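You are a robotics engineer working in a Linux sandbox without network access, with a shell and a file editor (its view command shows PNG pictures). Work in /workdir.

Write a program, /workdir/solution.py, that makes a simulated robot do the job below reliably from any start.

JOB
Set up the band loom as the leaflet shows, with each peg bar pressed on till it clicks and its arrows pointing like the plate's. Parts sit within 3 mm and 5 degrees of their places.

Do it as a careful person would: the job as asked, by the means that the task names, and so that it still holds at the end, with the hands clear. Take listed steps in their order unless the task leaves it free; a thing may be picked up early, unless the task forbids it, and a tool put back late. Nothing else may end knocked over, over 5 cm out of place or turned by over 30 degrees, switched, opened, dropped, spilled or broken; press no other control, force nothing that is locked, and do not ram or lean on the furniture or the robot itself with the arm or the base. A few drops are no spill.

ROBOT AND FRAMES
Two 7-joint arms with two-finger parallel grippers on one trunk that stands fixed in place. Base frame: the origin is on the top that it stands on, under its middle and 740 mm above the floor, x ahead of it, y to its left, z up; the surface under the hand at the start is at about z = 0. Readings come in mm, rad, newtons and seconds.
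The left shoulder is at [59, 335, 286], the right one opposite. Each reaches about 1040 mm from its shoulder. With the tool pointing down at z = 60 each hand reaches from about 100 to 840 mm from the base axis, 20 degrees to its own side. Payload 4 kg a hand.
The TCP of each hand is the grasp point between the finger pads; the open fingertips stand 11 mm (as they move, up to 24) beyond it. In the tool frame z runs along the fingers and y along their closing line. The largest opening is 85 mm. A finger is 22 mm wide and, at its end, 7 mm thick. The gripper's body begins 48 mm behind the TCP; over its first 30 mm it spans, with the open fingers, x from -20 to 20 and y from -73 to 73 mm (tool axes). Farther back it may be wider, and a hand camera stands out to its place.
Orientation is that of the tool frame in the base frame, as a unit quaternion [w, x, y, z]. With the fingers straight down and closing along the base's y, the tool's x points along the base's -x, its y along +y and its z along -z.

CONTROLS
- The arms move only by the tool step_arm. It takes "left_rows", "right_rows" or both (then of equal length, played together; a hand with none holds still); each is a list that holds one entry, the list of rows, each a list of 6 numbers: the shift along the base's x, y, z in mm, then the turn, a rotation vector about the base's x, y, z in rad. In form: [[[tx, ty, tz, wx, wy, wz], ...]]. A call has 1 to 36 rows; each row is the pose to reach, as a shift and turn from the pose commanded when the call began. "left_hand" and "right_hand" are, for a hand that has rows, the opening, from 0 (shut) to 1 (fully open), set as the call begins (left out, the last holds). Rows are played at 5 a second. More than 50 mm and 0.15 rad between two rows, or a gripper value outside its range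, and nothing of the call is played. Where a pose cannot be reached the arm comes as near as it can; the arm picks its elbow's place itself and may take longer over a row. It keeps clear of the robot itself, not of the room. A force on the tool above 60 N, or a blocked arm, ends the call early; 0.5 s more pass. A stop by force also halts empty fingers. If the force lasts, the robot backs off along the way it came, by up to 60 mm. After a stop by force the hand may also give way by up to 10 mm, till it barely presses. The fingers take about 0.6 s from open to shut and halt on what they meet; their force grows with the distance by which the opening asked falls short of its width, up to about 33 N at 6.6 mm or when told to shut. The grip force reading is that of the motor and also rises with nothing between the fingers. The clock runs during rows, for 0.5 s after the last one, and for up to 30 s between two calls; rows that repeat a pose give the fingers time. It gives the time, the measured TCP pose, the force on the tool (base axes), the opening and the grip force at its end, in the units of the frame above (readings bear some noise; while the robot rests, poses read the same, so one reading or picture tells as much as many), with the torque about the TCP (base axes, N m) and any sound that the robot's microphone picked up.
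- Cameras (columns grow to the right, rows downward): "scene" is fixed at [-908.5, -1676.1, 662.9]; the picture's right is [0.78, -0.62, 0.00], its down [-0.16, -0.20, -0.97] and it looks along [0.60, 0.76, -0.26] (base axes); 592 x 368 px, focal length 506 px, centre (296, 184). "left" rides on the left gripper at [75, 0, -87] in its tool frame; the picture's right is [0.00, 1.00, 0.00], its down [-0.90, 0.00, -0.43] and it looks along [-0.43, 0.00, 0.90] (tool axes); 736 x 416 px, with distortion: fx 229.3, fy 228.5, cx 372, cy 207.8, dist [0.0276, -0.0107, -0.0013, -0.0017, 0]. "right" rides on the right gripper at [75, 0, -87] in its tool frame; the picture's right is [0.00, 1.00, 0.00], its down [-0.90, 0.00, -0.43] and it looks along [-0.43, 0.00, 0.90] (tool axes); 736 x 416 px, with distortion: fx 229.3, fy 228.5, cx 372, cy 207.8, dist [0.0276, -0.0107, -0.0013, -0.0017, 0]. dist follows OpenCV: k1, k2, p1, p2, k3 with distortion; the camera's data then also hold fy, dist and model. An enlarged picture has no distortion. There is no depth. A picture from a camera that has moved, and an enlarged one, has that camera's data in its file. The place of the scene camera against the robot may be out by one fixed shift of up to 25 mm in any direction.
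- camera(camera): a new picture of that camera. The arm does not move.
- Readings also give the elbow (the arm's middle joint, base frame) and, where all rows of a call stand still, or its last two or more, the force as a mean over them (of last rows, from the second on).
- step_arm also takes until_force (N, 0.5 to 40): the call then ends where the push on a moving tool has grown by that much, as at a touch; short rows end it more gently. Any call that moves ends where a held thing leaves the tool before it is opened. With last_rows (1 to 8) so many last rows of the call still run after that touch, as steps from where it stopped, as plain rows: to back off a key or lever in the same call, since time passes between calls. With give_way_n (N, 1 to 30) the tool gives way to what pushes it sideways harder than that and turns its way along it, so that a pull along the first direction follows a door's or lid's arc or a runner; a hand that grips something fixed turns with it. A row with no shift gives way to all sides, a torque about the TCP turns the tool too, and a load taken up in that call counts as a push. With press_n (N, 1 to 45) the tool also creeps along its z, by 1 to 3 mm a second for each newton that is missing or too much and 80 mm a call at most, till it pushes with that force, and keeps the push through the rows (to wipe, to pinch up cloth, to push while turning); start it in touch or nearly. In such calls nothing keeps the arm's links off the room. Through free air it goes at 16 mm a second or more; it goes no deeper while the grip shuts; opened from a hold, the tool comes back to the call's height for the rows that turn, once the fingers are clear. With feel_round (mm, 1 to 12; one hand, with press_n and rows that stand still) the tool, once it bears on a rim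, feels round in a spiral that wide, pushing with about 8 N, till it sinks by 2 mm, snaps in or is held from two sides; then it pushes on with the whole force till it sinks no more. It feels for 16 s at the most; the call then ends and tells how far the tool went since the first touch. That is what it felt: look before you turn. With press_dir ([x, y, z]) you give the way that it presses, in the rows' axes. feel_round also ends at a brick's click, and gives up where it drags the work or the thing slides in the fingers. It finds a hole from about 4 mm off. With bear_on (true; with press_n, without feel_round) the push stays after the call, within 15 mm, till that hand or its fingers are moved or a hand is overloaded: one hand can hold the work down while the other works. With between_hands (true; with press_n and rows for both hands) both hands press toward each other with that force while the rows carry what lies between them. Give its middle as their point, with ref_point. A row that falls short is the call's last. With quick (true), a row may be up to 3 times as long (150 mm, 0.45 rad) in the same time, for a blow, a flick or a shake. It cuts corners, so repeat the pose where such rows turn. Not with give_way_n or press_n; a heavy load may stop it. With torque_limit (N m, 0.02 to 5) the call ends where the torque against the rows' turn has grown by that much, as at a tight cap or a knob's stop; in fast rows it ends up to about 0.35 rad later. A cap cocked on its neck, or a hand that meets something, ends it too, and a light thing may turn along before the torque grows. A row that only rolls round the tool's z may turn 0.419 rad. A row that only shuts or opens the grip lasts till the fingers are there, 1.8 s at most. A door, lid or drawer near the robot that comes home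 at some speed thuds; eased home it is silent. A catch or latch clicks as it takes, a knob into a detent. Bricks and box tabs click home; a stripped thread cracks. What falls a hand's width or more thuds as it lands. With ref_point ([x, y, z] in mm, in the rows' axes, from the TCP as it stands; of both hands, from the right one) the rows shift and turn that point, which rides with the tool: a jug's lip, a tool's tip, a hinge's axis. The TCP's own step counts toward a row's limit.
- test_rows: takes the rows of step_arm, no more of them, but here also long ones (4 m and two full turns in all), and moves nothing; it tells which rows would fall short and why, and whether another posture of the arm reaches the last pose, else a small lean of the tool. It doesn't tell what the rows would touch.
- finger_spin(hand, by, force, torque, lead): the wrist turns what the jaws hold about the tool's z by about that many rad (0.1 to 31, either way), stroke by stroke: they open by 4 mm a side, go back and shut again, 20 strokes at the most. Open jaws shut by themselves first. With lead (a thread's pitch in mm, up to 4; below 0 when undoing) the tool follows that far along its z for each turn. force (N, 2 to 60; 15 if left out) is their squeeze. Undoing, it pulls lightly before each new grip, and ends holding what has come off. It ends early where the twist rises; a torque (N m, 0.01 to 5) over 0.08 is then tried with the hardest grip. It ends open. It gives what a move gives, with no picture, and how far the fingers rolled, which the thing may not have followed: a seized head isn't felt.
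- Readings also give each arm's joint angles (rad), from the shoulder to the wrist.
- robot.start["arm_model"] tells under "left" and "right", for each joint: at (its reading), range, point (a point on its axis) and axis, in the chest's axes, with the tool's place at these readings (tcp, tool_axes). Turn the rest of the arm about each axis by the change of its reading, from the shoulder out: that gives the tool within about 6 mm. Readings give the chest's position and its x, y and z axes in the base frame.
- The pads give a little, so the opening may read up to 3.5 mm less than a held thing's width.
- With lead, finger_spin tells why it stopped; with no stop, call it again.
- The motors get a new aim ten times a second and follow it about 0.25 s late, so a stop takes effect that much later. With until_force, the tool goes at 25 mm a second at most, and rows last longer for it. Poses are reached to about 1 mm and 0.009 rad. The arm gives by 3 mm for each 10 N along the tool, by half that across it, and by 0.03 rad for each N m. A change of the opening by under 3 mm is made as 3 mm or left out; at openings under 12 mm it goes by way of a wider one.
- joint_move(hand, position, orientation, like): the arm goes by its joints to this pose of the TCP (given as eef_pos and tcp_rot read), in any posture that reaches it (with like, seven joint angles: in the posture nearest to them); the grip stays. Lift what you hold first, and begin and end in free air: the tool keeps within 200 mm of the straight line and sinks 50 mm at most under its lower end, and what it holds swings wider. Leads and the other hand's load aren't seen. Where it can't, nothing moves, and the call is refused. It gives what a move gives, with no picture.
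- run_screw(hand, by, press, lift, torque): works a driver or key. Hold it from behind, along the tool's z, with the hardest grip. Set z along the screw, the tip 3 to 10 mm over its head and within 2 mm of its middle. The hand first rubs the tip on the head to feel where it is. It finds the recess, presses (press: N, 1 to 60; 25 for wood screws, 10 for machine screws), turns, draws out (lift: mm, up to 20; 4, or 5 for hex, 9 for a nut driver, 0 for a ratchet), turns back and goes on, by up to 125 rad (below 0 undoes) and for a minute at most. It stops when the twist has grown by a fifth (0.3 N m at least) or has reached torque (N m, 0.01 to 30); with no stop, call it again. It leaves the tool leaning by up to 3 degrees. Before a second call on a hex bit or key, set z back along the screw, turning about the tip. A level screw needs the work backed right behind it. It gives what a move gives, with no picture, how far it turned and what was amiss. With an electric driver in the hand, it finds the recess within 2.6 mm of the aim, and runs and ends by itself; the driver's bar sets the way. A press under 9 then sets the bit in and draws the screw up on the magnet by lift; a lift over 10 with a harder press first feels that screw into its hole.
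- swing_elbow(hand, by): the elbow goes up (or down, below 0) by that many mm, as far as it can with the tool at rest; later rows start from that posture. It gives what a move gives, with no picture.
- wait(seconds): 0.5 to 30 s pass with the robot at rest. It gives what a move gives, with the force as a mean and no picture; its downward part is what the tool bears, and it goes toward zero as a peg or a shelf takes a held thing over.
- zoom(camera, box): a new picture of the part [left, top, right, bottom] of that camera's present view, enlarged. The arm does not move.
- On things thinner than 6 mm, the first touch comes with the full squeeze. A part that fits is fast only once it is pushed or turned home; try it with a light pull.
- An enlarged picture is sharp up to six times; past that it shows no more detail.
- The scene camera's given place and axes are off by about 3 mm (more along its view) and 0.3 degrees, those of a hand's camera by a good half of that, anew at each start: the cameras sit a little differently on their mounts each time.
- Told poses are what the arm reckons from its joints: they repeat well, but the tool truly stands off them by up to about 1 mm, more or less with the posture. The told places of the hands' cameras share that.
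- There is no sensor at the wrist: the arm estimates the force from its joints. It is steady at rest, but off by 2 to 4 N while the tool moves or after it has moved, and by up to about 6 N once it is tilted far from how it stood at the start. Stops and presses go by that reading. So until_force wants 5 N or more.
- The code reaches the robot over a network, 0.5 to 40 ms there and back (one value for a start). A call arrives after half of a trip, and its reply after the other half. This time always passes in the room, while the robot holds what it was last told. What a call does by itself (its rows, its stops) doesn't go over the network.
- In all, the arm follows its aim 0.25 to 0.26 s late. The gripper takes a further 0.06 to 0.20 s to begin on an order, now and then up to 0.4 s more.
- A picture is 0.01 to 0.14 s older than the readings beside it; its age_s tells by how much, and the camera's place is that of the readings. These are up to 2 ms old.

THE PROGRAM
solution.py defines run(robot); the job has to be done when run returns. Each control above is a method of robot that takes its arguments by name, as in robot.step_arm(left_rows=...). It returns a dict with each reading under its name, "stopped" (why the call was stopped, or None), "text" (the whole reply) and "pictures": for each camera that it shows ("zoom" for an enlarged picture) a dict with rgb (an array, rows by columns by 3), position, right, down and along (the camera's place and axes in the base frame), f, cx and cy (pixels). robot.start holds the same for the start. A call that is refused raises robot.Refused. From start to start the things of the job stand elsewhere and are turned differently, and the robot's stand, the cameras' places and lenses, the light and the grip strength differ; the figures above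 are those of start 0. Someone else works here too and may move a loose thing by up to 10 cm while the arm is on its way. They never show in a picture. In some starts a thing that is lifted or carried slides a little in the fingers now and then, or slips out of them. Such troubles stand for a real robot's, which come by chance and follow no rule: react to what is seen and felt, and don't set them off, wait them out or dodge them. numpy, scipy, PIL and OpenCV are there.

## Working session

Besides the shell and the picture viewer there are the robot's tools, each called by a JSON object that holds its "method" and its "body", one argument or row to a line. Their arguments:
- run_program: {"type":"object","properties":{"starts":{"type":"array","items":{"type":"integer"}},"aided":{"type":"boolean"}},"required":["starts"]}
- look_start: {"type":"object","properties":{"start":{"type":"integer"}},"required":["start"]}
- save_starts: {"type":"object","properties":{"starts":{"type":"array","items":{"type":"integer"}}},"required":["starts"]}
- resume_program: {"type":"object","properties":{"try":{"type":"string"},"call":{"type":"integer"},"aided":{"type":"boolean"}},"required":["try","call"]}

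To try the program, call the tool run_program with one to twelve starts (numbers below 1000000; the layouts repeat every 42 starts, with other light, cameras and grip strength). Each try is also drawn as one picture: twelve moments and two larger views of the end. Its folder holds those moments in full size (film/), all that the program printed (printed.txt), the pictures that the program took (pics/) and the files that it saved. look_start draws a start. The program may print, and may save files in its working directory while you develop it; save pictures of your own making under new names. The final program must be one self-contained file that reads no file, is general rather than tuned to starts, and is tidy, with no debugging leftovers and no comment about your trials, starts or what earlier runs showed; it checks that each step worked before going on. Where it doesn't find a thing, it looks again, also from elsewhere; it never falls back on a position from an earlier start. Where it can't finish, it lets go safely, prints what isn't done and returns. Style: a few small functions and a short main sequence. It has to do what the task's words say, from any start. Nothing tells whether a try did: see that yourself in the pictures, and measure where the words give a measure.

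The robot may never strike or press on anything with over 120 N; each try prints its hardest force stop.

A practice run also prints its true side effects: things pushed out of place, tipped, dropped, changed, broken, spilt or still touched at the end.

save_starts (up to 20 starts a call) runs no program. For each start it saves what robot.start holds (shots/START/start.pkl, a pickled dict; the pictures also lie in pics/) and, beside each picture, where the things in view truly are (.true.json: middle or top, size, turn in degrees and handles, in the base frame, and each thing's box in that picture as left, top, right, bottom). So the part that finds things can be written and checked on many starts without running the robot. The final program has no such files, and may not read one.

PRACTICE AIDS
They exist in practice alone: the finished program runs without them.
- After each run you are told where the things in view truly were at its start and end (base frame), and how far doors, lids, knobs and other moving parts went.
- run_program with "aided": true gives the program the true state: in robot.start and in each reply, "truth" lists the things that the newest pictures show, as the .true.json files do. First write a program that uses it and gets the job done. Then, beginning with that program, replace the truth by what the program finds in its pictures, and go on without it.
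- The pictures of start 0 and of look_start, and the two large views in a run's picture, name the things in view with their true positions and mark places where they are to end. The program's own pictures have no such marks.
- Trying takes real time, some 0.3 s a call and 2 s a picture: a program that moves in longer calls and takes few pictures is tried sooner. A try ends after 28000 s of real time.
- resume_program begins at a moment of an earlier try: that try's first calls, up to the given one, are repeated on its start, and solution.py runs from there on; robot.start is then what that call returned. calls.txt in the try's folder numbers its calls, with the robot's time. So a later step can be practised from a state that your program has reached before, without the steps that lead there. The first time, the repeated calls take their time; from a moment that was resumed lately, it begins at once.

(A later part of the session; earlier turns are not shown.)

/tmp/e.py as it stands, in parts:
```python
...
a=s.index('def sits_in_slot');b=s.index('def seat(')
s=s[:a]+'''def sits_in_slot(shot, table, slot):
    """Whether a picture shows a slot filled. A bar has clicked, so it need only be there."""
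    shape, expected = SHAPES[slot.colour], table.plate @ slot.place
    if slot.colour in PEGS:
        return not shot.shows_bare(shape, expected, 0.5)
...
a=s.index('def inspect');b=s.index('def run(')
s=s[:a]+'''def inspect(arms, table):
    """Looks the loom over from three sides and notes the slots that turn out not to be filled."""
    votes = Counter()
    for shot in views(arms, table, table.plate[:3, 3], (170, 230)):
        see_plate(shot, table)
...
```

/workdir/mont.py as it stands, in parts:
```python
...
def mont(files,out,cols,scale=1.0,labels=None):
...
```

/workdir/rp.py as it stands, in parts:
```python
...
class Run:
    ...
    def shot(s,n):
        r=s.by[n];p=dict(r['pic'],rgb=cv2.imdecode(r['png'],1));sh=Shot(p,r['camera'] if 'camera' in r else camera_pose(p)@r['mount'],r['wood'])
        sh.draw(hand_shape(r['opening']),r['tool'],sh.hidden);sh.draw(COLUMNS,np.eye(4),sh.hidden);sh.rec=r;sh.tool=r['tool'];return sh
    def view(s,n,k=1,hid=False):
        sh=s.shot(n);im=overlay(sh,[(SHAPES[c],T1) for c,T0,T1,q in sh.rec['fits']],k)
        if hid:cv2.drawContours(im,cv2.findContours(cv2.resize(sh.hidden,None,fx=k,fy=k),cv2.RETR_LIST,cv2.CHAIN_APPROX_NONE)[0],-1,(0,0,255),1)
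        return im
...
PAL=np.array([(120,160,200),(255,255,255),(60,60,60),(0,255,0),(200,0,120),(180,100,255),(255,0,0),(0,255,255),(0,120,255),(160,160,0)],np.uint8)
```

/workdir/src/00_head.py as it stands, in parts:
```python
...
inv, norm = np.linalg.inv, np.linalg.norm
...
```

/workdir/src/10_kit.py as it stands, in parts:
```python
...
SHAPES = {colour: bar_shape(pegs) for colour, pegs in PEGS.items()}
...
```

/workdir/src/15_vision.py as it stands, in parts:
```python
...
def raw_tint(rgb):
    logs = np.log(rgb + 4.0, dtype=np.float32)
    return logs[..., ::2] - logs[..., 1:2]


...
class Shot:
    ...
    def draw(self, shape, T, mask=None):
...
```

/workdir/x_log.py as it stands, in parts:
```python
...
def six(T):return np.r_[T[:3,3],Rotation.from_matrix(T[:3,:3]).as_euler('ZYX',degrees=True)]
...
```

{"method": "run_program", "body": {
  "starts": [63,44,48,49,52,53,54,55,56,59,79,81],
  "aided": true
}}

```text
start 63: the program ran to its end; ended at 892 s after 592 calls; force stops 0; side effects: none; picture: runs/026_start63/film.png
truly, at the start (base frame, mm): loom plate middle [348.0, -89.0, 11.0], turned 90.0 degrees; band cup middle [649.0, 264.0, 13.0], turned -174.0 degrees; band cup middle [469.0, -424.0, 13.0], turned 35.0 degrees; band hook middle [287.0, 221.0, 7.0], turned -112.0 degrees; short peg bar middle [478.0, -290.0, 8.0], turned 68.0 degrees; long peg bar middle [494.0, -174.0, 8.0], turned 124.0 degrees; short peg bar middle [175.0, -328.0, 8.0], turned -117.0 degrees; medium peg bar middle [367.0, -441.0, 8.0], turned -148.0 degrees; medium peg bar middle [285.0, -267.0, 8.0], turned -67.0 degrees; medium peg bar middle [442.0, 402.0, 8.0], turned 120.0 degrees; long peg bar middle [55.0, -175.0, 8.0], turned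 -83.0 degrees; short peg bar middle [393.0, -335.0, 8.0], turned -145.0 degrees; long peg bar middle [208.0, -138.0, 8.0], turned 82.0 degrees; medium peg bar middle [182.0, 126.0, 8.0], turned -84.0 degrees; medium peg bar middle [365.0, 161.0, 8.0], turned 59.0 degrees; medium peg bar middle [365.0, 255.0, 8.0], turned -102.0 degrees
truly, at the end (base frame, mm): loom plate middle [345.0, -88.0, 11.0], turned 90.0 degrees; band cup middle [332.0, -230.0, 13.0], turned -90.0 degrees; band cup middle [331.0, 54.0, 13.0], turned 90.0 degrees; band hook middle [425.0, -114.0, 19.0], turned 90.0 degrees; short peg bar middle [268.0, -148.0, 22.0], turned 90.0 degrees; long peg bar middle [268.0, -88.0, 22.0], turned 90.0 degrees; short peg bar middle [395.0, -28.0, 22.0], turned 90.0 degrees; medium peg bar middle [364.0, -88.0, 22.0], turned 90.0 degrees; medium peg bar middle [300.0, -148.0, 22.0], turned 90.0 degrees; medium peg bar middle [363.0, -28.0, 22.0], turned 90.0 degrees; long peg bar middle [396.0, -88.0, 22.0], turned 90.0 degrees; short peg bar middle [267.0, -28.0, 22.0], turned 90.0 degrees; long peg bar middle [331.0, -28.0, 22.0], turned 90.0 degrees; medium peg bar middle [299.0, -28.0, 22.0], turned 90.0 degrees; medium peg bar middle [300.0, -88.0, 22.0], turned 90.0 degrees; medium peg bar middle [364.0, -148.0, 22.0], turned 90.0 degrees
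Setback: the part is not where it was
The loom is set up.

start 44: the program ran to its end; ended at 1074 s after 680 calls; force stops 0; side effects: none; picture: runs/026_start44/film.png
truly, at the start (base frame, mm): loom plate middle [275.0, 100.0, 11.0], turned -90.0 degrees; band cup middle [224.0, 340.0, 13.0], turned 12.0 degrees; band cup middle [443.0, -231.0, 13.0], turned 55.0 degrees; band hook middle [139.0, -39.0, 7.0], turned 89.0 degrees; short peg bar middle [391.0, -87.0, 8.0], turned 142.0 degrees; long peg bar middle [201.0, -143.0, 8.0], turned 69.0 degrees; short peg bar middle [353.0, -199.0, 8.0], turned -2.0 degrees; medium peg bar middle [265.0, -74.0, 8.0], turned -102.0 degrees; medium peg bar middle [11.0, 165.0, 8.0], turned -160.0 degrees; long peg bar middle [209.0, -237.0, 8.0], turned -148.0 degrees; short peg bar middle [327.0, -268.0, 8.0], turned 38.0 degrees; long peg bar middle [317.0, 298.0, 8.0], turned -80.0 degrees; medium peg bar middle [153.0, 346.0, 8.0], turned 98.0 degrees; medium peg bar middle [510.0, 374.0, 8.0], turned -38.0 degrees; short peg bar middle [97.0, 141.0, 8.0], turned 138.0 degrees; long peg bar middle [245.0, 476.0, 8.0], turned 51.0 degrees
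truly, at the end (base frame, mm): loom plate middle [270.0, 101.0, 11.0], turned -91.0 degrees; band cup middle [284.0, 243.0, 13.0], turned 90.0 degrees; band cup middle [282.0, -40.0, 13.0], turned -90.0 degrees; band hook middle [190.0, 128.0, 19.0], turned -91.0 degrees; short peg bar middle [348.0, 160.0, 22.0], turned -90.0 degrees; long peg bar middle [284.0, 161.0, 22.0], turned -91.0 degrees; short peg bar middle [346.0, 40.0, 22.0], turned -90.0 degrees; medium peg bar middle [316.0, 160.0, 22.0], turned -90.0 degrees; medium peg bar middle [315.0, 100.0, 22.0], turned -91.0 degrees; medium peg bar middle [252.0, 161.0, 22.0], turned -91.0 degrees; long peg bar middle [282.0, 41.0, 22.0], turned -90.0 degrees; short peg bar middle [283.0, 101.0, 22.0], turned -91.0 degrees; long peg bar middle [347.0, 100.0, 22.0], turned -91.0 degrees; medium peg bar middle [314.0, 40.0, 22.0], turned -91.0 degrees; medium peg bar middle [250.0, 41.0, 22.0], turned -90.0 degrees; medium peg bar middle [251.0, 101.0, 22.0], turned -91.0 degrees
Setback: stopped in row 6 (right hand): the held thing left the tool
Setback: stopped in row 15 (left hand): the held thing left the tool
Setback: stopped in row 4 (left hand): the arm was blocked (upper arm on something outside)
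The loom is set up.

start 48: the program ran to its end; ended at 994 s after 662 calls; force stops 0; side effects: none; picture: runs/026_start48/film.png
truly, at the start (base frame, mm): loom plate middle [357.0, 18.0, 11.0], turned -9.0 degrees; band cup middle [267.0, 510.0, 13.0], turned 179.0 degrees; band cup middle [463.0, -197.0, 13.0], turned -178.0 degrees; band hook middle [165.0, 275.0, 7.0], turned -96.0 degrees; short peg bar middle [120.0, -53.0, 8.0], turned 177.0 degrees; long peg bar middle [369.0, -384.0, 8.0], turned 173.0 degrees; short peg bar middle [469.0, -287.0, 8.0], turned 9.0 degrees; medium peg bar middle [235.0, -230.0, 8.0], turned 61.0 degrees; medium peg bar middle [279.0, -331.0, 8.0], turned 28.0 degrees; medium peg bar middle [398.0, 184.0, 8.0], turned 93.0 degrees; long peg bar middle [114.0, 40.0, 8.0], turned 1.0 degrees; short peg bar middle [344.0, -176.0, 8.0], turned 74.0 degrees; long peg bar middle [223.0, 220.0, 8.0], turned 100.0 degrees; medium peg bar middle [409.0, 321.0, 8.0], turned 48.0 degrees; medium peg bar middle [509.0, 338.0, 8.0], turned -172.0 degrees; medium peg bar middle [477.0, 199.0, 8.0], turned -96.0 degrees
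truly, at the end (base frame, mm): loom plate middle [351.0, 16.0, 11.0], turned -9.0 degrees; band cup middle [214.0, 51.0, 13.0], turned 171.0 degrees; band cup middle [493.0, 7.0, 13.0], turned -9.0 degrees; band hook middle [314.0, -59.0, 19.0], turned -9.0 degrees; short peg bar middle [284.0, -25.0, 22.0], turned -9.0 degrees; long peg bar middle [412.0, 20.0, 22.0], turned -9.0 degrees; short peg bar middle [422.0, 83.0, 22.0], turned -9.0 degrees; medium peg bar middle [417.0, 51.0, 22.0], turned -9.0 degrees; medium peg bar middle [348.0, -3.0, 22.0], turned -9.0 degrees; medium peg bar middle [299.0, 70.0, 22.0], turned -9.0 degrees; long peg bar middle [343.0, -34.0, 22.0], turned -9.0 degrees; short peg bar middle [304.0, 102.0, 22.0], turned -9.0 degrees; long peg bar middle [294.0, 38.0, 22.0], turned -9.0 degrees; medium peg bar middle [289.0, 7.0, 22.0], turned -9.0 degrees; medium peg bar middle [407.0, -12.0, 22.0], turned -9.0 degrees; medium peg bar middle [358.0, 61.0, 22.0], turned -9.0 degrees
Setback: stopped in row 13 (right hand): the held thing left the tool
Setback: the part is not where it was
Setback: stopped in row 3 (left hand): the held thing left the tool
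The loom is set up.

start 49: the program ran to its end; ended at 1157 s after 772 calls; force stops 0; side effects: none; picture: runs/026_start49/film.png
truly, at the start (base frame, mm): loom plate middle [352.0, 226.0, 11.0], turned -100.0 degrees; band cup middle [414.0, 423.0, 13.0], turned -141.0 degrees; band cup middle [499.0, -38.0, 13.0], turned -59.0 degrees; band hook middle [135.0, 321.0, 7.0], turned -84.0 degrees; short peg bar middle [184.0, 159.0, 8.0], turned -117.0 degrees; long peg bar middle [299.0, -8.0, 8.0], turned 10.0 degrees; short peg bar middle [124.0, -39.0, 8.0], turned 177.0 degrees; medium peg bar middle [327.0, -98.0, 8.0], turned -171.0 degrees; medium peg bar middle [216.0, -142.0, 8.0], turned -35.0 degrees; medium peg bar middle [285.0, 568.0, 8.0], turned 81.0 degrees; long peg bar middle [402.0, -31.0, 8.0], turned 143.0 degrees; short peg bar middle [93.0, 202.0, 8.0], turned -156.0 degrees; long peg bar middle [347.0, 728.0, 8.0], turned -118.0 degrees; medium peg bar middle [477.0, 620.0, 8.0], turned 112.0 degrees; medium peg bar middle [321.0, 437.0, 8.0], turned 7.0 degrees; medium peg bar middle [318.0, 629.0, 8.0], turned 1.0 degrees
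truly, at the end (base frame, mm): loom plate middle [347.0, 221.0, 11.0], turned -99.0 degrees; band cup middle [382.0, 358.0, 13.0], turned 81.0 degrees; band cup middle [337.0, 80.0, 13.0], turned -99.0 degrees; band hook middle [272.0, 260.0, 19.0], turned -99.0 degrees; short peg bar middle [433.0, 268.0, 22.0], turned -99.0 degrees; long peg bar middle [423.0, 208.0, 22.0], turned -100.0 degrees; short peg bar middle [306.0, 289.0, 22.0], turned -100.0 degrees; medium peg bar middle [391.0, 214.0, 22.0], turned -100.0 degrees; medium peg bar middle [338.0, 283.0, 22.0], turned -99.0 degrees; medium peg bar middle [382.0, 154.0, 22.0], turned -99.0 degrees; long peg bar middle [370.0, 278.0, 22.0], turned -99.0 degrees; short peg bar middle [360.0, 219.0, 22.0], turned -100.0 degrees; long peg bar middle [297.0, 229.0, 22.0], turned -100.0 degrees; medium peg bar middle [328.0, 224.0, 22.0], turned -99.0 degrees; medium peg bar middle [401.0, 273.0, 22.0], turned -99.0 degrees; medium peg bar middle [318.0, 165.0, 22.0], turned -99.0 degrees
Setback: the part has slid in the fingers
Setback: stopped in row 1 (left hand): the held thing left the tool
Setback: the part has slid in the fingers
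Setback: stopped in row 4 (left hand): the held thing left the tool
Setback: the part has slid in the fingers
Setback: stopped in row 6 (left hand): the held thing left the tool
Setback: the part has slid in the fingers
The loom is set up.

start 52: the program ran to its end; ended at 826 s after 596 calls; force stops 0; side effects: none; picture: runs/026_start52/film.png
truly, at the start (base frame, mm): loom plate middle [401.0, -27.0, 11.0], turned -89.0 degrees; band cup middle [434.0, 187.0, 13.0], turned -1.0 degrees; band cup middle [268.0, -338.0, 13.0], turned -109.0 degrees; band hook middle [270.0, -87.0, 7.0], turned -93.0 degrees; short peg bar middle [481.0, -225.0, 8.0], turned -139.0 degrees; short peg bar middle [351.0, -408.0, 8.0], turned -178.0 degrees; medium peg bar middle [461.0, -289.0, 8.0], turned -175.0 degrees; medium peg bar middle [383.0, -212.0, 8.0], turned -42.0 degrees; medium peg bar middle [160.0, 353.0, 8.0], turned 99.0 degrees; long peg bar middle [551.0, -366.0, 8.0], turned -158.0 degrees; short peg bar middle [179.0, -294.0, 8.0], turned 169.0 degrees; long peg bar middle [303.0, 277.0, 8.0], turned -173.0 degrees; medium peg bar middle [592.0, 214.0, 8.0], turned -78.0 degrees; medium peg bar middle [503.0, 269.0, 8.0], turned -150.0 degrees; medium peg bar middle [426.0, 333.0, 8.0], turned 159.0 degrees; short peg bar middle [304.0, 214.0, 8.0], turned -43.0 degrees
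truly, at the end (base frame, mm): loom plate middle [420.0, -43.0, 11.0], turned -89.0 degrees; band cup middle [431.0, 99.0, 13.0], turned 91.0 degrees; band cup middle [435.0, -185.0, 13.0], turned -90.0 degrees; band hook middle [339.0, -21.0, 19.0], turned -89.0 degrees; short peg bar middle [496.0, 18.0, 22.0], turned -89.0 degrees; long peg bar middle [432.0, 17.0, 22.0], turned -89.0 degrees; short peg bar middle [368.0, 16.0, 22.0], turned -90.0 degrees; medium peg bar middle [465.0, -43.0, 22.0], turned -89.0 degrees; medium peg bar middle [464.0, 17.0, 22.0], turned -90.0 degrees; medium peg bar middle [401.0, -44.0, 22.0], turned -89.0 degrees; long peg bar middle [369.0, -44.0, 22.0], turned -89.0 degrees; short peg bar middle [433.0, -43.0, 22.0], turned -89.0 degrees; long peg bar middle [434.0, -103.0, 22.0], turned -89.0 degrees; medium peg bar middle [402.0, -104.0, 22.0], turned -89.0 degrees; medium peg bar middle [466.0, -103.0, 22.0], turned -90.0 degrees; medium peg bar middle [400.0, 16.0, 22.0], turned -89.0 degrees
Setback: the plate is not where it was
The loom is set up.

start 53: the program ran to its end; ended at 910 s after 615 calls; force stops 0; side effects: none; picture: runs/026_start53/film.png
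truly, at the start (base frame, mm): loom plate middle [362.0, -46.0, 11.0], turned -17.0 degrees; band cup middle [366.0, 154.0, 13.0], turned -118.0 degrees; band cup middle [321.0, -364.0, 13.0], turned 5.0 degrees; band hook middle [131.0, 21.0, 7.0], turned -49.0 degrees; short peg bar middle [424.0, -430.0, 8.0], turned -25.0 degrees; long peg bar middle [444.0, -223.0, 8.0], turned -22.0 degrees; short peg bar middle [588.0, -384.0, 8.0], turned 17.0 degrees; medium peg bar middle [448.0, -323.0, 8.0], turned -173.0 degrees; medium peg bar middle [71.0, -161.0, 8.0], turned -115.0 degrees; medium peg bar middle [251.0, 327.0, 8.0], turned 87.0 degrees; long peg bar middle [140.0, -142.0, 8.0], turned 102.0 degrees; short peg bar middle [259.0, -277.0, 8.0], turned -116.0 degrees; long peg bar middle [417.0, 371.0, 8.0], turned -171.0 degrees; medium peg bar middle [321.0, 357.0, 8.0], turned 117.0 degrees; medium peg bar middle [453.0, 224.0, 8.0], turned 175.0 degrees; medium peg bar middle [240.0, 158.0, 8.0], turned -163.0 degrees
truly, at the end (base frame, mm): loom plate middle [355.0, -46.0, 11.0], turned -17.0 degrees; band cup middle [223.0, 7.0, 13.0], turned 163.0 degrees; band cup middle [495.0, -74.0, 13.0], turned -17.0 degrees; band hook middle [308.0, -116.0, 19.0], turned -17.0 degrees; short peg bar middle [283.0, -77.0, 22.0], turned -17.0 degrees; long peg bar middle [377.0, 28.0, 22.0], turned -17.0 degrees; short peg bar middle [398.0, -112.0, 22.0], turned -17.0 degrees; medium peg bar middle [426.0, -20.0, 22.0], turned -17.0 degrees; medium peg bar middle [292.0, -47.0, 22.0], turned -17.0 degrees; medium peg bar middle [350.0, -64.0, 22.0], turned -17.0 degrees; long peg bar middle [301.0, -16.0, 22.0], turned -17.0 degrees; short peg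 bar middle [435.0, 11.0, 22.0], turned -16.0 degrees; long peg bar middle [341.0, -95.0, 22.0], turned -17.0 degrees; medium peg bar middle [407.0, -81.0, 22.0], turned -16.0 degrees; medium peg bar middle [368.0, -3.0, 22.0], turned -17.0 degrees; medium peg bar middle [311.0, 15.0, 22.0], turned -17.0 degrees
Setback: stopped in row 16 (right hand): the held thing left the tool
Setback: stopped (left hand): the held thing left the tool
The loom is set up.

start 54: the program ran to its end; ended at 928 s after 599 calls; force stops 0; side effects: none; picture: runs/026_start54/film.png
truly, at the start (base frame, mm): loom plate middle [333.0, 290.0, 11.0], turned -91.0 degrees; band cup middle [402.0, 476.0, 13.0], turned 8.0 degrees; band cup middle [267.0, 85.0, 13.0], turned 102.0 degrees; band hook middle [86.0, 491.0, 7.0], turned 126.0 degrees; short peg bar middle [408.0, 76.0, 8.0], turned 137.0 degrees; long peg bar middle [221.0, -30.0, 8.0], turned 100.0 degrees; short peg bar middle [337.0, -4.0, 8.0], turned 65.0 degrees; medium peg bar middle [469.0, 5.0, 8.0], turned -163.0 degrees; medium peg bar middle [345.0, -109.0, 8.0], turned -130.0 degrees; medium peg bar middle [270.0, 679.0, 8.0], turned -134.0 degrees; long peg bar middle [-19.0, 208.0, 8.0], turned 45.0 degrees; short peg bar middle [185.0, 165.0, 8.0], turned 59.0 degrees; long peg bar middle [297.0, 497.0, 8.0], turned -4.0 degrees; medium peg bar middle [35.0, 609.0, 8.0], turned 136.0 degrees; medium peg bar middle [396.0, 566.0, 8.0], turned 97.0 degrees; medium peg bar middle [498.0, 624.0, 8.0], turned 125.0 degrees
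truly, at the end (base frame, mm): loom plate middle [331.0, 288.0, 11.0], turned -90.0 degrees; band cup middle [345.0, 429.0, 13.0], turned 89.0 degrees; band cup middle [344.0, 147.0, 13.0], turned -90.0 degrees; band hook middle [251.0, 312.0, 19.0], turned -90.0 degrees; short peg bar middle [408.0, 227.0, 22.0], turned -90.0 degrees; long peg bar middle [344.0, 228.0, 22.0], turned -90.0 degrees; short peg bar middle [344.0, 288.0, 22.0], turned -90.0 degrees; medium peg bar middle [376.0, 288.0, 22.0], turned -90.0 degrees; medium peg bar middle [312.0, 288.0, 22.0], turned -90.0 degrees; medium peg bar middle [312.0, 348.0, 22.0], turned -90.0 degrees; long peg bar middle [280.0, 288.0, 22.0], turned -90.0 degrees; short peg bar middle [408.0, 347.0, 22.0], turned -90.0 degrees; long peg bar middle [344.0, 348.0, 22.0], turned -91.0 degrees; medium peg bar middle [312.0, 228.0, 22.0], turned -91.0 degrees; medium peg bar middle [376.0, 348.0, 22.0], turned -90.0 degrees; medium peg bar middle [376.0, 228.0, 22.0], turned -90.0 degrees
Setback: stopped in row 6 (right hand): the held thing left the tool
Setback: stopped in row 5 (right hand): the held thing left the tool
The loom is set up.

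start 55: the program ran to its end; ended at 2989 s after 1964 calls; force stops 0; side effects: none; picture: runs/026_start55/film.png
truly, at the start (base frame, mm): loom plate middle [362.0, 173.0, 11.0], turned -94.0 degrees; band cup middle [506.0, 463.0, 13.0], turned 142.0 degrees; band cup middle [234.0, -124.0, 13.0], turned -84.0 degrees; band hook middle [306.0, -62.0, 7.0], turned 174.0 degrees; short peg bar middle [184.0, 86.0, 8.0], turned -163.0 degrees; long peg bar middle [572.0, -125.0, 8.0], turned 93.0 degrees; short peg bar middle [390.0, -239.0, 8.0], turned 128.0 degrees; medium peg bar middle [115.0, 60.0, 8.0], turned -37.0 degrees; medium peg bar middle [461.0, -122.0, 8.0], turned -60.0 degrees; medium peg bar middle [403.0, 538.0, 8.0], turned -20.0 degrees; long peg bar middle [243.0, -263.0, 8.0], turned -172.0 degrees; short peg bar middle [279.0, -201.0, 8.0], turned 124.0 degrees; long peg bar middle [342.0, 425.0, 8.0], turned 156.0 degrees; medium peg bar middle [138.0, 483.0, 8.0], turned 38.0 degrees; medium peg bar middle [377.0, 353.0, 8.0], turned 27.0 degrees; medium peg bar middle [246.0, 452.0, 8.0], turned 127.0 degrees
truly, at the end (base frame, mm): loom plate middle [359.0, 172.0, 11.0], turned -94.0 degrees; band cup middle [382.0, 313.0, 13.0], turned 86.0 degrees; band cup middle [361.0, 30.0, 13.0], turned -95.0 degrees; band hook middle [280.0, 203.0, 19.0], turned -94.0 degrees; short peg bar middle [440.0, 226.0, 22.0], turned -94.0 degrees; long peg bar middle [308.0, 176.0, 22.0], turned -94.0 degrees; short peg bar middle [372.0, 172.0, 22.0], turned -93.0 degrees; medium peg bar middle [335.0, 114.0, 22.0], turned -94.0 degrees; medium peg bar middle [404.0, 169.0, 22.0], turned -95.0 degrees; medium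 peg bar middle [399.0, 109.0, 22.0], turned -94.0 degrees; long peg bar middle [376.0, 231.0, 22.0], turned -94.0 degrees; short peg bar middle [312.0, 236.0, 22.0], turned -95.0 degrees; long peg bar middle [370.0, 118.0, 22.0], turned -94.0 degrees; medium peg bar middle [340.0, 174.0, 22.0], turned -94.0 degrees; medium peg bar middle [408.0, 229.0, 22.0], turned -94.0 degrees; medium peg bar middle [344.0, 234.0, 22.0], turned -94.0 degrees
Setback: stopped in row 8 (left hand): the held thing left the tool
Setback: the part has slid in the fingers
Setback: the part has slid in the fingers
Setback: stopped in row 18 (right hand): the held thing left the tool
Setback: stopped in row 6 (right hand): the held thing left the tool
Setback: the part has slid in the fingers
Setback: the part has slid in the fingers
Setback: the part has slid in the fingers
Setback: the part does not go in
Setback: the part has slid in the fingers
Setback: the part has slid in the fingers
Setback: the part has slid in the fingers
Setback: the part has slid in the fingers
Setback: the part does not go in
Setback: the part has slid in the fingers
Setback: the part has slid in the fingers
Setback: the part has slid in the fingers
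Setback: the part has slid in the fingers
Setback: the part does not go in
Setback: the part has slid in the fingers
Setback: the part has slid in the fingers
Setback: the part has slid in the fingers
Setback: the part has slid in the fingers
Setback: the part has slid in the fingers
Setback: the part has slid in the fingers
Setback: the part has slid in the fingers
Setback: the part does not go in
Setback: the part does not go in
Setback: the part does not go in
Setback: the part has slid in the fingers
Setback: the part has slid in the fingers
Setback: the part has slid in the fingers
Setback: the part has slid in the fingers
Setback: the part has slid in the fingers
Setback: the part has slid in the fingers
Setback: the part has slid in the fingers
Setback: the part has slid in the fingers
Setback: the part has slid in the fingers
Setback: the part has slid in the fingers
Setback: the part has slid in the fingers
Setback: the part does not go in
Setback: the part has slid in the fingers
Setback: the part has slid in the fingers
Setback: the part has slid in the fingers
Setback: the part does not go in
Setback: the part has slid in the fingers
The loom is set up.

start 56: the program ran to its end; ended at 877 s after 600 calls; force stops 0; side effects: none; picture: runs/026_start56/film.png
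truly, at the start (base frame, mm): loom plate middle [375.0, 150.0, 11.0], turned -90.0 degrees; band cup middle [272.0, -35.0, 13.0], turned -168.0 degrees; band hook middle [486.0, 365.0, 7.0], turned 75.0 degrees; short peg bar middle [346.0, -91.0, 8.0], turned 25.0 degrees; long peg bar middle [229.0, -203.0, 8.0], turned 50.0 degrees; short peg bar middle [466.0, -47.0, 8.0], turned 43.0 degrees; medium peg bar middle [546.0, -192.0, 8.0], turned 130.0 degrees; medium peg bar middle [185.0, 181.0, 8.0], turned 35.0 degrees; medium peg bar middle [137.0, 262.0, 8.0], turned 119.0 degrees; long peg bar middle [332.0, -196.0, 8.0], turned -65.0 degrees; short peg bar middle [450.0, -166.0, 8.0], turned -156.0 degrees; long peg bar middle [150.0, 583.0, 8.0], turned -66.0 degrees; medium peg bar middle [317.0, 462.0, 8.0], turned 96.0 degrees; medium peg bar middle [444.0, 480.0, 8.0], turned 173.0 degrees; medium peg bar middle [289.0, 603.0, 8.0], turned -69.0 degrees; short peg bar middle [619.0, 468.0, 8.0], turned -33.0 degrees
truly, at the end (base frame, mm): loom plate middle [369.0, 149.0, 11.0], turned -90.0 degrees; band cup middle [384.0, 291.0, 13.0], turned 89.0 degrees; band cup middle [381.0, 7.0, 13.0], turned -91.0 degrees; band hook middle [289.0, 175.0, 19.0], turned -90.0 degrees; short peg bar middle [446.0, 88.0, 22.0], turned -91.0 degrees; long peg bar middle [382.0, 89.0, 22.0], turned -90.0 degrees; short peg bar middle [447.0, 208.0, 22.0], turned -91.0 degrees; medium peg bar middle [351.0, 209.0, 22.0], turned -90.0 degrees; medium peg bar middle [415.0, 208.0, 22.0], turned -91.0 degrees; medium peg bar middle [350.0, 89.0, 22.0], turned -91.0 degrees; long peg bar middle [383.0, 209.0, 22.0], turned -90.0 degrees; short peg bar middle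 [382.0, 149.0, 22.0], turned -90.0 degrees; long peg bar middle [318.0, 149.0, 22.0], turned -90.0 degrees; medium peg bar middle [414.0, 148.0, 22.0], turned -90.0 degrees; medium peg bar middle [414.0, 88.0, 22.0], turned -90.0 degrees; medium peg bar middle [350.0, 149.0, 22.0], turned -90.0 degrees
The loom is set up.

start 59: the program ran to its end; ended at 940 s after 616 calls; force stops 0; side effects: none; picture: runs/026_start59/film.png
truly, at the start (base frame, mm): loom plate middle [320.0, 277.0, 11.0], turned 180.0 degrees; band cup middle [410.0, 454.0, 13.0], turned -76.0 degrees; band cup middle [355.0, -5.0, 13.0], turned 78.0 degrees; band hook middle [133.0, 341.0, 7.0], turned -91.0 degrees; short peg bar middle [491.0, -80.0, 8.0], turned -70.0 degrees; long peg bar middle [206.0, 89.0, 8.0], turned -109.0 degrees; short peg bar middle [334.0, -127.0, 8.0], turned -121.0 degrees; medium peg bar middle [389.0, 92.0, 8.0], turned 80.0 degrees; medium peg bar middle [146.0, -37.0, 8.0], turned -49.0 degrees; medium peg bar middle [231.0, 593.0, 8.0], turned 73.0 degrees; long peg bar middle [5.0, 110.0, 8.0], turned 172.0 degrees; short peg bar middle [474.0, -2.0, 8.0], turned -38.0 degrees; long peg bar middle [286.0, 737.0, 8.0], turned -120.0 degrees; medium peg bar middle [216.0, 454.0, 8.0], turned 138.0 degrees; medium peg bar middle [330.0, 448.0, 8.0], turned -44.0 degrees; medium peg bar middle [202.0, 671.0, 8.0], turned -31.0 degrees
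truly, at the end (base frame, mm): loom plate middle [297.0, 259.0, 11.0], turned -171.0 degrees; band cup middle [439.0, 268.0, 13.0], turned 9.0 degrees; band cup middle [159.0, 224.0, 13.0], turned -171.0 degrees; band hook middle [310.0, 342.0, 19.0], turned -171.0 degrees; short peg bar middle [250.0, 173.0, 22.0], turned -171.0 degrees; long peg bar middle [309.0, 183.0, 22.0], turned -171.0 degrees; short peg bar middle [299.0, 246.0, 22.0], turned -171.0 degrees; medium peg bar middle [304.0, 214.0, 22.0], turned -171.0 degrees; medium peg bar middle [234.0, 268.0, 22.0], turned -171.0 degrees; medium peg bar middle [353.0, 287.0, 22.0], turned -171.0 degrees; long peg bar middle [240.0, 236.0, 22.0], turned -171.0 degrees; short peg bar middle [368.0, 192.0, 22.0], turned -171.0 degrees; long peg bar middle [289.0, 309.0, 22.0], turned -171.0 degrees; medium peg bar middle [245.0, 205.0, 22.0], turned -171.0 degrees; medium peg bar middle [363.0, 224.0, 22.0], turned -171.0 degrees; medium peg bar middle [294.0, 278.0, 22.0], turned -171.0 degrees
The loom is set up.

start 79: the program ran to its end; ended at 894 s after 616 calls; force stops 0; side effects: none; picture: runs/026_start79/film.png
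truly, at the start (base frame, mm): loom plate middle [325.0, 0.0, 11.0], turned -90.0 degrees; band cup middle [507.0, 305.0, 13.0], turned 145.0 degrees; band cup middle [322.0, -224.0, 13.0], turned -135.0 degrees; band hook middle [454.0, -44.0, 7.0], turned -90.0 degrees; short peg bar middle [124.0, -56.0, 8.0], turned -153.0 degrees; long peg bar middle [141.0, 31.0, 8.0], turned -85.0 degrees; short peg bar middle [394.0, -364.0, 8.0], turned 140.0 degrees; medium peg bar middle [16.0, -230.0, 8.0], turned -102.0 degrees; medium peg bar middle [226.0, -297.0, 8.0], turned 63.0 degrees; medium peg bar middle [170.0, 454.0, 8.0], turned 117.0 degrees; long peg bar middle [137.0, -407.0, 8.0], turned -72.0 degrees; short peg bar middle [171.0, -127.0, 8.0], turned 20.0 degrees; long peg bar middle [383.0, 438.0, 8.0], turned 64.0 degrees; medium peg bar middle [159.0, 292.0, 8.0], turned -138.0 degrees; medium peg bar middle [206.0, 189.0, 8.0], turned 82.0 degrees; medium peg bar middle [100.0, 180.0, 8.0], turned -148.0 degrees
truly, at the end (base frame, mm): loom plate middle [322.0, -5.0, 11.0], turned -90.0 degrees; band cup middle [336.0, 137.0, 13.0], turned 90.0 degrees; band cup middle [334.0, -147.0, 13.0], turned -90.0 degrees; band hook middle [241.0, 21.0, 19.0], turned -90.0 degrees; short peg bar middle [270.0, -65.0, 22.0], turned -90.0 degrees; long peg bar middle [334.0, -65.0, 22.0], turned -90.0 degrees; short peg bar middle [271.0, 55.0, 22.0], turned -90.0 degrees; medium peg bar middle [366.0, -65.0, 22.0], turned -90.0 degrees; medium peg bar middle [367.0, -5.0, 22.0], turned -90.0 degrees; medium peg bar middle [302.0, -65.0, 22.0], turned -90.0 degrees; long peg bar middle [271.0, -5.0, 22.0], turned -90.0 degrees; short peg bar middle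 [398.0, -66.0, 22.0], turned -90.0 degrees; long peg bar middle [335.0, 55.0, 22.0], turned -90.0 degrees; medium peg bar middle [303.0, -5.0, 22.0], turned -91.0 degrees; medium peg bar middle [367.0, 55.0, 22.0], turned -90.0 degrees; medium peg bar middle [303.0, 55.0, 22.0], turned -90.0 degrees
The loom is set up.

start 81: the program ran to its end; ended at 1524 s after 1165 calls; force stops 0; side effects: none; picture: runs/026_start81/film.png
truly, at the start (base frame, mm): loom plate middle [375.0, 349.0, 11.0], turned -91.0 degrees; band cup middle [390.0, 685.0, 13.0], turned 89.0 degrees; band cup middle [203.0, 202.0, 13.0], turned 41.0 degrees; band hook middle [387.0, 521.0, 7.0], turned 12.0 degrees; short peg bar middle [324.0, 187.0, 8.0], turned 167.0 degrees; long peg bar middle [95.0, 216.0, 8.0], turned -46.0 degrees; short peg bar middle [95.0, 83.0, 8.0], turned -48.0 degrees; medium peg bar middle [625.0, 17.0, 8.0], turned -45.0 degrees; medium peg bar middle [424.0, 68.0, 8.0], turned 95.0 degrees; medium peg bar middle [494.0, 609.0, 8.0], turned 35.0 degrees; long peg bar middle [325.0, 121.0, 8.0], turned -156.0 degrees; short peg bar middle [166.0, 353.0, 8.0], turned -114.0 degrees; long peg bar middle [82.0, 628.0, 8.0], turned -84.0 degrees; medium peg bar middle [411.0, 766.0, 8.0], turned 138.0 degrees; medium peg bar middle [299.0, 589.0, 8.0], turned 162.0 degrees; medium peg bar middle [119.0, 497.0, 8.0], turned -94.0 degrees
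truly, at the end (base frame, mm): loom plate middle [381.0, 348.0, 11.0], turned -91.0 degrees; band cup middle [395.0, 489.0, 13.0], turned 90.0 degrees; band cup middle [392.0, 206.0, 13.0], turned -90.0 degrees; band hook middle [212.0, 647.0, 7.0], turned 72.0 degrees; short peg bar middle [458.0, 407.0, 22.0], turned -91.0 degrees; long peg bar middle [330.0, 349.0, 22.0], turned -91.0 degrees; short peg bar middle [329.0, 289.0, 22.0], turned -91.0 degrees; medium peg bar middle [362.0, 408.0, 22.0], turned -91.0 degrees; medium peg bar middle [425.0, 288.0, 22.0], turned -91.0 degrees; medium peg bar middle [426.0, 348.0, 22.0], turned -91.0 degrees; long peg bar middle [458.0, 347.0, 22.0], turned -91.0 degrees; short peg bar middle [330.0, 409.0, 22.0], turned -91.0 degrees; long peg bar middle [394.0, 408.0, 22.0], turned -91.0 degrees; medium peg bar middle [362.0, 348.0, 22.0], turned -91.0 degrees; medium peg bar middle [426.0, 408.0, 22.0], turned -91.0 degrees; medium peg bar middle [361.0, 288.0, 22.0], turned -91.0 degrees
Setback: stopped in row 11 (left hand): the held thing left the tool
Setback: stopped in row 10 (right hand): the held thing left the tool
Not in place: {'orange': 1}
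```

```bash
cd /workdir; echo 44; grep -B14 -A3 'SETBACK stopped in row 4 (left hand): the arm was' runs/026_start44/log.txt | sed 's/  */ /g' | cut -c1-220; echo 55;  grep 'fit.* \(green\|purple\|pink\) d\|^==' runs/026_start55/log.txt | sed 's/  */ /g' | awk '/^==/{a=$2" "$3" "$4;next}{print a,$2,$5,$6,$7,$NF}' | head -30 | paste - - ; echo 81; grep '^!!\|^==\|^next_move F' runs/026_start81/log.txt | sed 's/  */ /g' | cut -c1-150 | grep -A14 -m1 orange
```

```text
44
 #456 t711.6 step_ l n6 [315.9 335.3 77. ] F [-1.3 -1.6 0.3] w 73.1 0.1 
 err [ 0.49 -0.41 -0.56] [-0.2 0.12 -0.13] q [-1.1 0.9 0.7 2.1 0.2 0.9 -2.4]
next_move True cpu0.3
== FLIP purple left [ 308. 364. 8. -166. -0. 90.] -> [ 355. 426. 0. -150. -0. 0.] tool [304. 378. 24. 104. 30. 180.] cost7.2 filled 11 cpu38
 #457 t716.0 step_ l n15 {'left_hand': 0.84} [301.3 393.1 81.6] F [0.8 0.1 0. ] w 69.9 0.0 
 err [ 0.82 -0.39 -0.68] [ 0.06 -0.26 -0.12] q [ 1.2 0.6 -0.5 2.3 -0.3 0.6 -0.8]
 pic 458 err [ 0.82 -0.39 -0.68] [ 0.12 -0.24 -0.13]
 note 458 [('purple', [306.0, 376.0], 0.94, [0.7, 0.2]), ('yellow', [224.0, 341.0], 0.93, [1.6, 1.3])] 
 #459 t717.9 step_ l n4 [306.8 391.2 42.3] F [ 0.9 -0.4 0.9] w 69.9 0.1 stopped in row 4 (left hand): the arm was blocked (upper arm on something outside) {'the left upper arm leant on something, up to 61 N': '', 'hardes
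 err [2.74 8.68 3.48] [ 1.54 -0.75 0.44] q [ 1.2 0.7 -0.5 2.4 -0.3 0.4 -0.8]
 #460 t718.8 step_ l n2 {'left_hand': 0.84} [306.7 391. 42.2] F [ 0.8 -0.4 0.9] w 69.9 0.1 {'the left upper arm leant on something, up to 15 N': '', 'hardest press of base, trunk or arm so far': '61 N', 'stops so far': 1
 err [-0.1 -0.2 -0.1] [0. 0. 0.] q [ 1.2 0.7 -0.5 2.4 -0.3 0.4 -0.8]
 #461 t720.0 step_ l n3 [300.5 392.9 82.5] F [ 0.6 0.5 -1.6] w 69.9 0.1 {'the left upper arm leant on something, up to 5 N': '', 'hardest press of base, trunk or arm so far': '61 N', 'stops so far': 1}
 err [ 0.02 -0.59 0.22] [-0.18 0.06 -0.04] q [ 1.2 0.6 -0.5 2.3 -0.3 0.6 -0.8]
!! SETBACK stopped in row 4 (left hand): the arm was blocked (upper arm on something outside) ['make_move', 'make_move', 'take', 'clasp', 'check']
 #462 t726.1 step_ l n27 [365.4 328.7 580. ] F [ 1.4 0.7 -1.6] w 69.9 0.0 {'hardest press of base, trunk or arm so far': '61 N', 'stops so far': 1}
 err [ 0.05 -1.3 -0.33] [-0.03 -0.3 0.2 ] q [ 1.8 0.3 -2.3 1.1 0.4 1.8 1.2]
 #463 t730.0 step_ r n13 {'right_hand': 1.0} [219.9 48. 289.4] F [0.3 0.5 0.8] w 85.1 0.1 {'hardest press of base, trunk or arm so far': '61 N', 'stops so far': 1}
55
SEAT green right 61 [-0.26 0.07 0. agr0.93	SEAT pink left 100 [ 1.2 -0.31 agr0.07
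SEAT pink left 130 [-1.69 -0.07 -0.01 agr0.27	SEAT pink right 166 [-0.19 0.08 0. agr0.88
SEAT green left 211 [-0.3 0.03 -0. agr1.00	SEAT purple left 240 [ 0.09 0.06 agr1.00
SEAT purple right 272 [-0.1 0.25 0. agr0.74	SEAT purple right 305 [-0.08 0.21 0. agr0.85
SEAT pink right 334 [-0.37 0.18 -0. agr0.85	SEAT green left 380 [-0.14 0.09 -0. agr0.91
SEAT pink left 413 [ 1.58 -0.06 agr0.04	SEAT pink left 449 [-0.83 -0.13 -0. agr0.24
SEAT pink left 485 [ 1.05 -0. agr0.03	SEAT pink left 510 [-1.5 -0.57 -0. agr0.48
SEAT pink left 549 [-1.62 -0.6 -0. agr0.41	SEAT pink left 572 [ 1.11 -0.6 agr0.11
SEAT pink left 604 [ 0.86 -0.04 agr0.07	SEAT pink left 627 [-1.3 -0.51 -0. agr0.29
SEAT pink left 659 [-1.32 -0.45 -0. agr0.47	SEAT pink left 687 [ 0.94 -0.04 agr0.03
SEAT pink left 719 [ 1.63 -0. agr0.04	SEAT pink left 742 [-1.43 -0.1 -0.01 agr0.26
SEAT pink left 776 [-0.99 -0.16 -0. agr0.26	SEAT pink left 810 [ 0.05 -0.25 agr0.57
SEAT pink left 838 [ 1.47 -0.31 agr0.05	SEAT pink left 870 [ 0.9 -0.11 agr0.05
SEAT pink left 893 [-1.06 -0.12 -0. agr0.25	SEAT pink left 925 [-0.31 -0.07 -0. agr0.26
SEAT pink left 948 [ 1.3 -0.97 agr0.31	SEAT pink left 984 [ 1.42 -0.16 agr0.07
81
== SHIFT orange left [361. 513. -0. 11. 0. 0.] -> [205. 620. 0. 71. 0. 0.] tool [361. 513. 27. 11. 0. 180.] cost2.8 filled 16 cpu45
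== SEAT yellow left [390. 691. 0. -92. -0. 0.] -> [386. 492. 0. -91. 0. 0.] tool [ 390. 691. 31. -92. -0. -180.] cost1.6 filled 16 cpu45
next_move False cpu0.0
next_move False cpu0.0
next_move False cpu0.0
next_move False cpu0.0
next_move False cpu0.0
next_move False cpu0.0
next_move False cpu0.0
next_move False cpu0.0
next_move False cpu0.0
next_move False cpu0.0
next_move False cpu0.0
next_move False cpu0.0
next_move False cpu0.0
```

```bash
cd /workdir; python3 -c "
from rp import *
R=Run('026_start55')
ims=[R.view(n,1,True) for n in (100,130,166)]
ims+=[PAL[R.shot(n).labels][...,::-1].copy() for n in (100,130,166)]
mont(ims,'v/a.png',3,0.7,[100,130,166]*2)
for n in (100,130,166):
    sh=R.shot(n);T=sh.rec['fits'][0][1];m=(sh.draw(SHAPES['pink'],T)>0)&(sh.hidden==0);print(sh.wood,np.median(raw_tint(sh.rgb)[m]-sh.wood,0),np.median(sh.rgb[m],0))
print([(r['n'],r['side'],six(inv(r['tool'])@r['camera']).round(1)) for r in R.D['shots'] if r['n'] in(100,166)])
"; sed -n '1,59p' src/20_kin.py
```

```text
[ 0.16 -0.28] [0.49 0.51] [100.  52.  66.]
[ 0.16 -0.28] [0.44 0.59] [129.  71.  97.]
[ 0.18 -0.27] [0.45 0.48] [100.  54.  66.]
[(100, 'left', array([ 74.1,   1.7, -83.6,  89.9,  -0. , -25.5])), (166, 'right', array([ 72. ,  -0.7, -84.6,  89.9,  -0.1, -25.5]))]

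# ---------------------------------------------------------------- the robot's shape

UPPER_ARM, FOREARM, HAND = 420.8, 314.4, 309.5
SHOULDER = {"left": np.array([60.0, 330, 286]), "right": np.array([60.0, -330, 286])}
JOINT_SIGN = {"left": np.array([-1, 1, 1, 1, 1, 1, 1]), "right": np.array([1, 1, -1, 1, -1, 1, -1])}
JOINT_LOW = np.array([-2.2, -0.7, -1.7, 0.35, -2.5, 0.3, -2.93])
JOINT_HIGH = np.array([2.2, 1.7, 1.7, 2.48, 2.5, 1.95, 2.93])
SWINGS = (0.0, -0.5, 0.5, -1.0, 1.0)    # choices of the third joint, which swings the elbow
FLANGE = np.diag([-1.0, -1, 1])


def forward(side, q):
    """Tool poses and elbow places for rows of joint angles."""
    upper = spin(2, q[:, 0]) @ spin(1, q[:, 1])
    fore = upper @ spin(2, q[:, 2]) @ spin(1, q[:, 3])
    R = fore @ spin(2, q[:, 4]) @ spin(1, q[:, 5]) @ spin(2, q[:, 6]) @ FLANGE
    elbow = SHOULDER[side] + UPPER_ARM * upper[:, :, 2]
    T = np.tile(np.eye(4), (len(q), 1, 1))
    T[:, :3, :3], T[:, :3, 3] = R, elbow + FOREARM * fore[:, :, 2] + HAND * R[:, :, 2]
    return T, elbow


def inverse(side, T, swing):
    """Joint angles for tool poses and elbow swings; NaN where out of reach."""
    w = T[..., :3, 3] - HAND * T[..., :3, 2] - SHOULDER[side]
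    with np.errstate(invalid="ignore"):
        q4 = np.arccos(((w ** 2).sum(-1) - UPPER_ARM ** 2 - FOREARM ** 2) / (2 * UPPER_ARM * FOREARM))
        q3, q4 = np.broadcast_arrays(swing, q4)
        out, aside = FOREARM * np.sin(q4) * np.cos(q3), FOREARM * np.sin(q4) * np.sin(q3)
        ahead = np.sqrt(w[..., 0] ** 2 + w[..., 1] ** 2 - aside ** 2)
        q1 = np.arctan2(w[..., 1], w[..., 0]) - np.arctan2(aside, ahead)
        q2 = np.arctan2(ahead, w[..., 2]) - np.arctan2(out, UPPER_ARM + FOREARM * np.cos(q4))
        fore = spin(2, q1) @ spin(1, q2) @ spin(2, q3) @ spin(1, q4)
        M = np.swapaxes(fore, -1, -2) @ T[..., :3, :3] @ FLANGE
        return np.stack([q1, q2, q3, q4, np.arctan2(M[..., 1, 2], M[..., 0, 2]), np.arccos(M[..., 2, 2]),
                         np.arctan2(M[..., 2, 1], -M[..., 2, 0])], -1)


def within_limits(q, allowance=0.0):
    return ((q > JOINT_LOW - allowance) & (q < JOINT_HIGH + allowance)).all(-1)


def predict(side, q, poses):
    """The joint path of step_arm along tool poses: it always takes the smallest joint step."""
    path = [q]
    for goal in poses:
        for _ in range(2):
            T = forward(side, q + np.vstack([np.zeros(7), 1e-4 * np.eye(7)]))[0]
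            moves = np.concatenate([T[1:], goal[None]])
            turns = moves[:, :3, :3] @ T[0, :3, :3].T
            d = np.c_[(moves - T[0])[:, :3, 3] / 1000, (turns - turns.transpose(0, 2, 1))[:, [2, 0, 1], [1, 2, 0]] / 2]
            J = d[:7].T / 1e-4
            q = q + J.T @ np.linalg.solve(J @ J.T + 1e-5 * np.eye(6), d[7])
        path.append(q)


def fingertip(opening):
```

View /workdir/v/a.png

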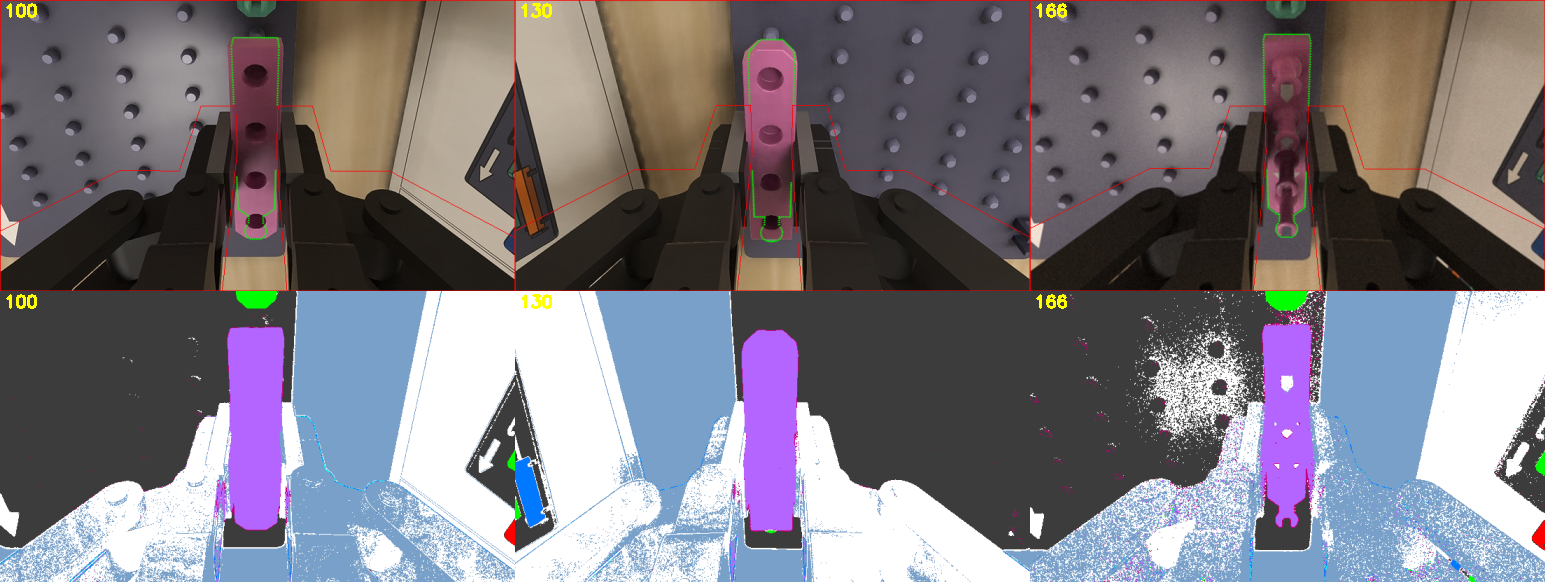

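```bash
cd /workdir; echo 55; grep '^!!\|^==\|^ident' runs/026_start55/log.txt | sed 's/  */ /g' | cut -c1-130 | grep -v 'SEARCH' | tail -9; grep -n 'snap' runs/026_start55/log.txt | tail -2 | sed 's/  */ /g' | cut -c1-200; echo 81;  grep '^!!\|^==\|^slide\|^survey' runs/026_start81/log.txt | sed 's/  */ /g' | cut -c1-150 | awk 'NR==1||/slide/' | head -8; grep -c '^slide' runs/026_start81/log.txt; grep '^survey' runs/026_start44/log.txt runs/021_start39/log.txt; grep -c '^slide' runs/021_start39/log.txt
```

```text
55
== SHIFT pink left [ 559. -128. 8. 92. -0. 90.] -> [ 423. -141. 8. 32. -0. 90.] tool [ 571. -127. 26. -88. 0. -180.] cost9.1 fille
== FLIP pink right [ 423. -141. 8. 32. -0. 90.] -> [ 430. -151. 0. 0. -0. 0.] tool [ 430. -151. 19. 122. -30. 180.] cost5.7 filled
== SEAT pink right [ 430. -151. 0. 0. -0. 0.] -> [307. 177. 8. -94. 0. 0.] tool [ 430. -151. 28. 0. -0. -180.] cost2.1 filled 13 c
== SHIFT green right [ 112. 236. 8. -131. 0. 90.] -> [ 215. 89. 8. -131. 0. 90.] tool [110. 238. 28. -41. 26. 180.] cost7.1 filled
== FLIP green right [ 215. 89. 8. -131. 0. 90.] -> [ 205. 122. 0. -120. -0. -0.] tool [204. 98. 27. 139. 10. 180.] cost4.3 filled 
== SEAT green right [ 205. 122. 0. -120. -0. -0.] -> [304. 117. 8. -94. 0. 0.] tool [ 205. 122. 28. 60. 0. -180.] cost1.7 filled 1
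== SEAT orange right [334. -65. -0. 174. 0. -0.] -> [283. 231. 12. -94. 0. 0.] tool [ 334. -65. 27. -6. -0. -180.] cost1.7 filled 
== SEAT blue right [ 235. -130. -0. 96. 0. -0.] -> [362. 25. 0. 86. 0. 0.] tool [ 235. -130. 31. 96. 0. 180.] cost2.0 filled 16 cp
== SEAT yellow left [503. 466. 0. -38. 0. 0.] -> [384. 316. 0. -95. 0. 0.] tool [ 503. 466. 31. -38. 0. -180.] cost1.3 filled 17 c
4005: #1855 t2839.2 step_ r n5 {'press_n': 30} [308.9 177.2 35.2] F [-4. -7.7 29.1] w 16.1 37.9 {'heard': 'snap'}
4092: #1895 t2901.1 step_ r n5 {'press_n': 30} [304.4 116. 36.9] F [-3.9 -5.6 31. ] w 16.1 37.9 {'heard': 'snap'}
81
survey (array([375.56, 347.89, -0. , -90.88, -0. , 0. ]), {}, 23, np.float64(895.0), None) cpu7.0
slide_plate ('!!', True, array([ 4.78, 0.57, 0. , 0.39, 0. , -0. ])) cpu0.2
slide_plate ('!!', True, array([ 5.89, 0.04, 0. , 0.07, 0. , -0. ])) cpu0.2
slide_plate ('!!', True, array([ 5.99, -0.09, 0. , 0.23, 0. , -0. ])) cpu0.2
slide_plate ('!!', True, array([ 5.68, -0.29, 0. , 0.23, 0. , -0. ])) cpu0.2
slide_plate ('!!', True, array([ 5.69, -0.09, 0. , 0.23, 0. , -0. ])) cpu0.2
slide_plate ('!!', True, array([ 5.49, 0.37, 0. , 0.39, 0. , -0. ])) cpu0.2
slide_plate ('!!', True, array([ 5.59, 0.4 , 0. , 0.23, 0. , -0. ])) cpu0.2
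47
runs/026_start44/log.txt:survey (array([273.46, 100.98,  -0.  , -90.17,   0.  ,  -0.  ]), {}, 23, np.float64(650.0), None) cpu7.8
runs/021_start39/log.txt:survey (array([374.93, 349.88,  -0.  , -90.78,  -0.  ,  -0.  ]), {}, 25, np.float64(895.0), None) cpu11.6
2
```

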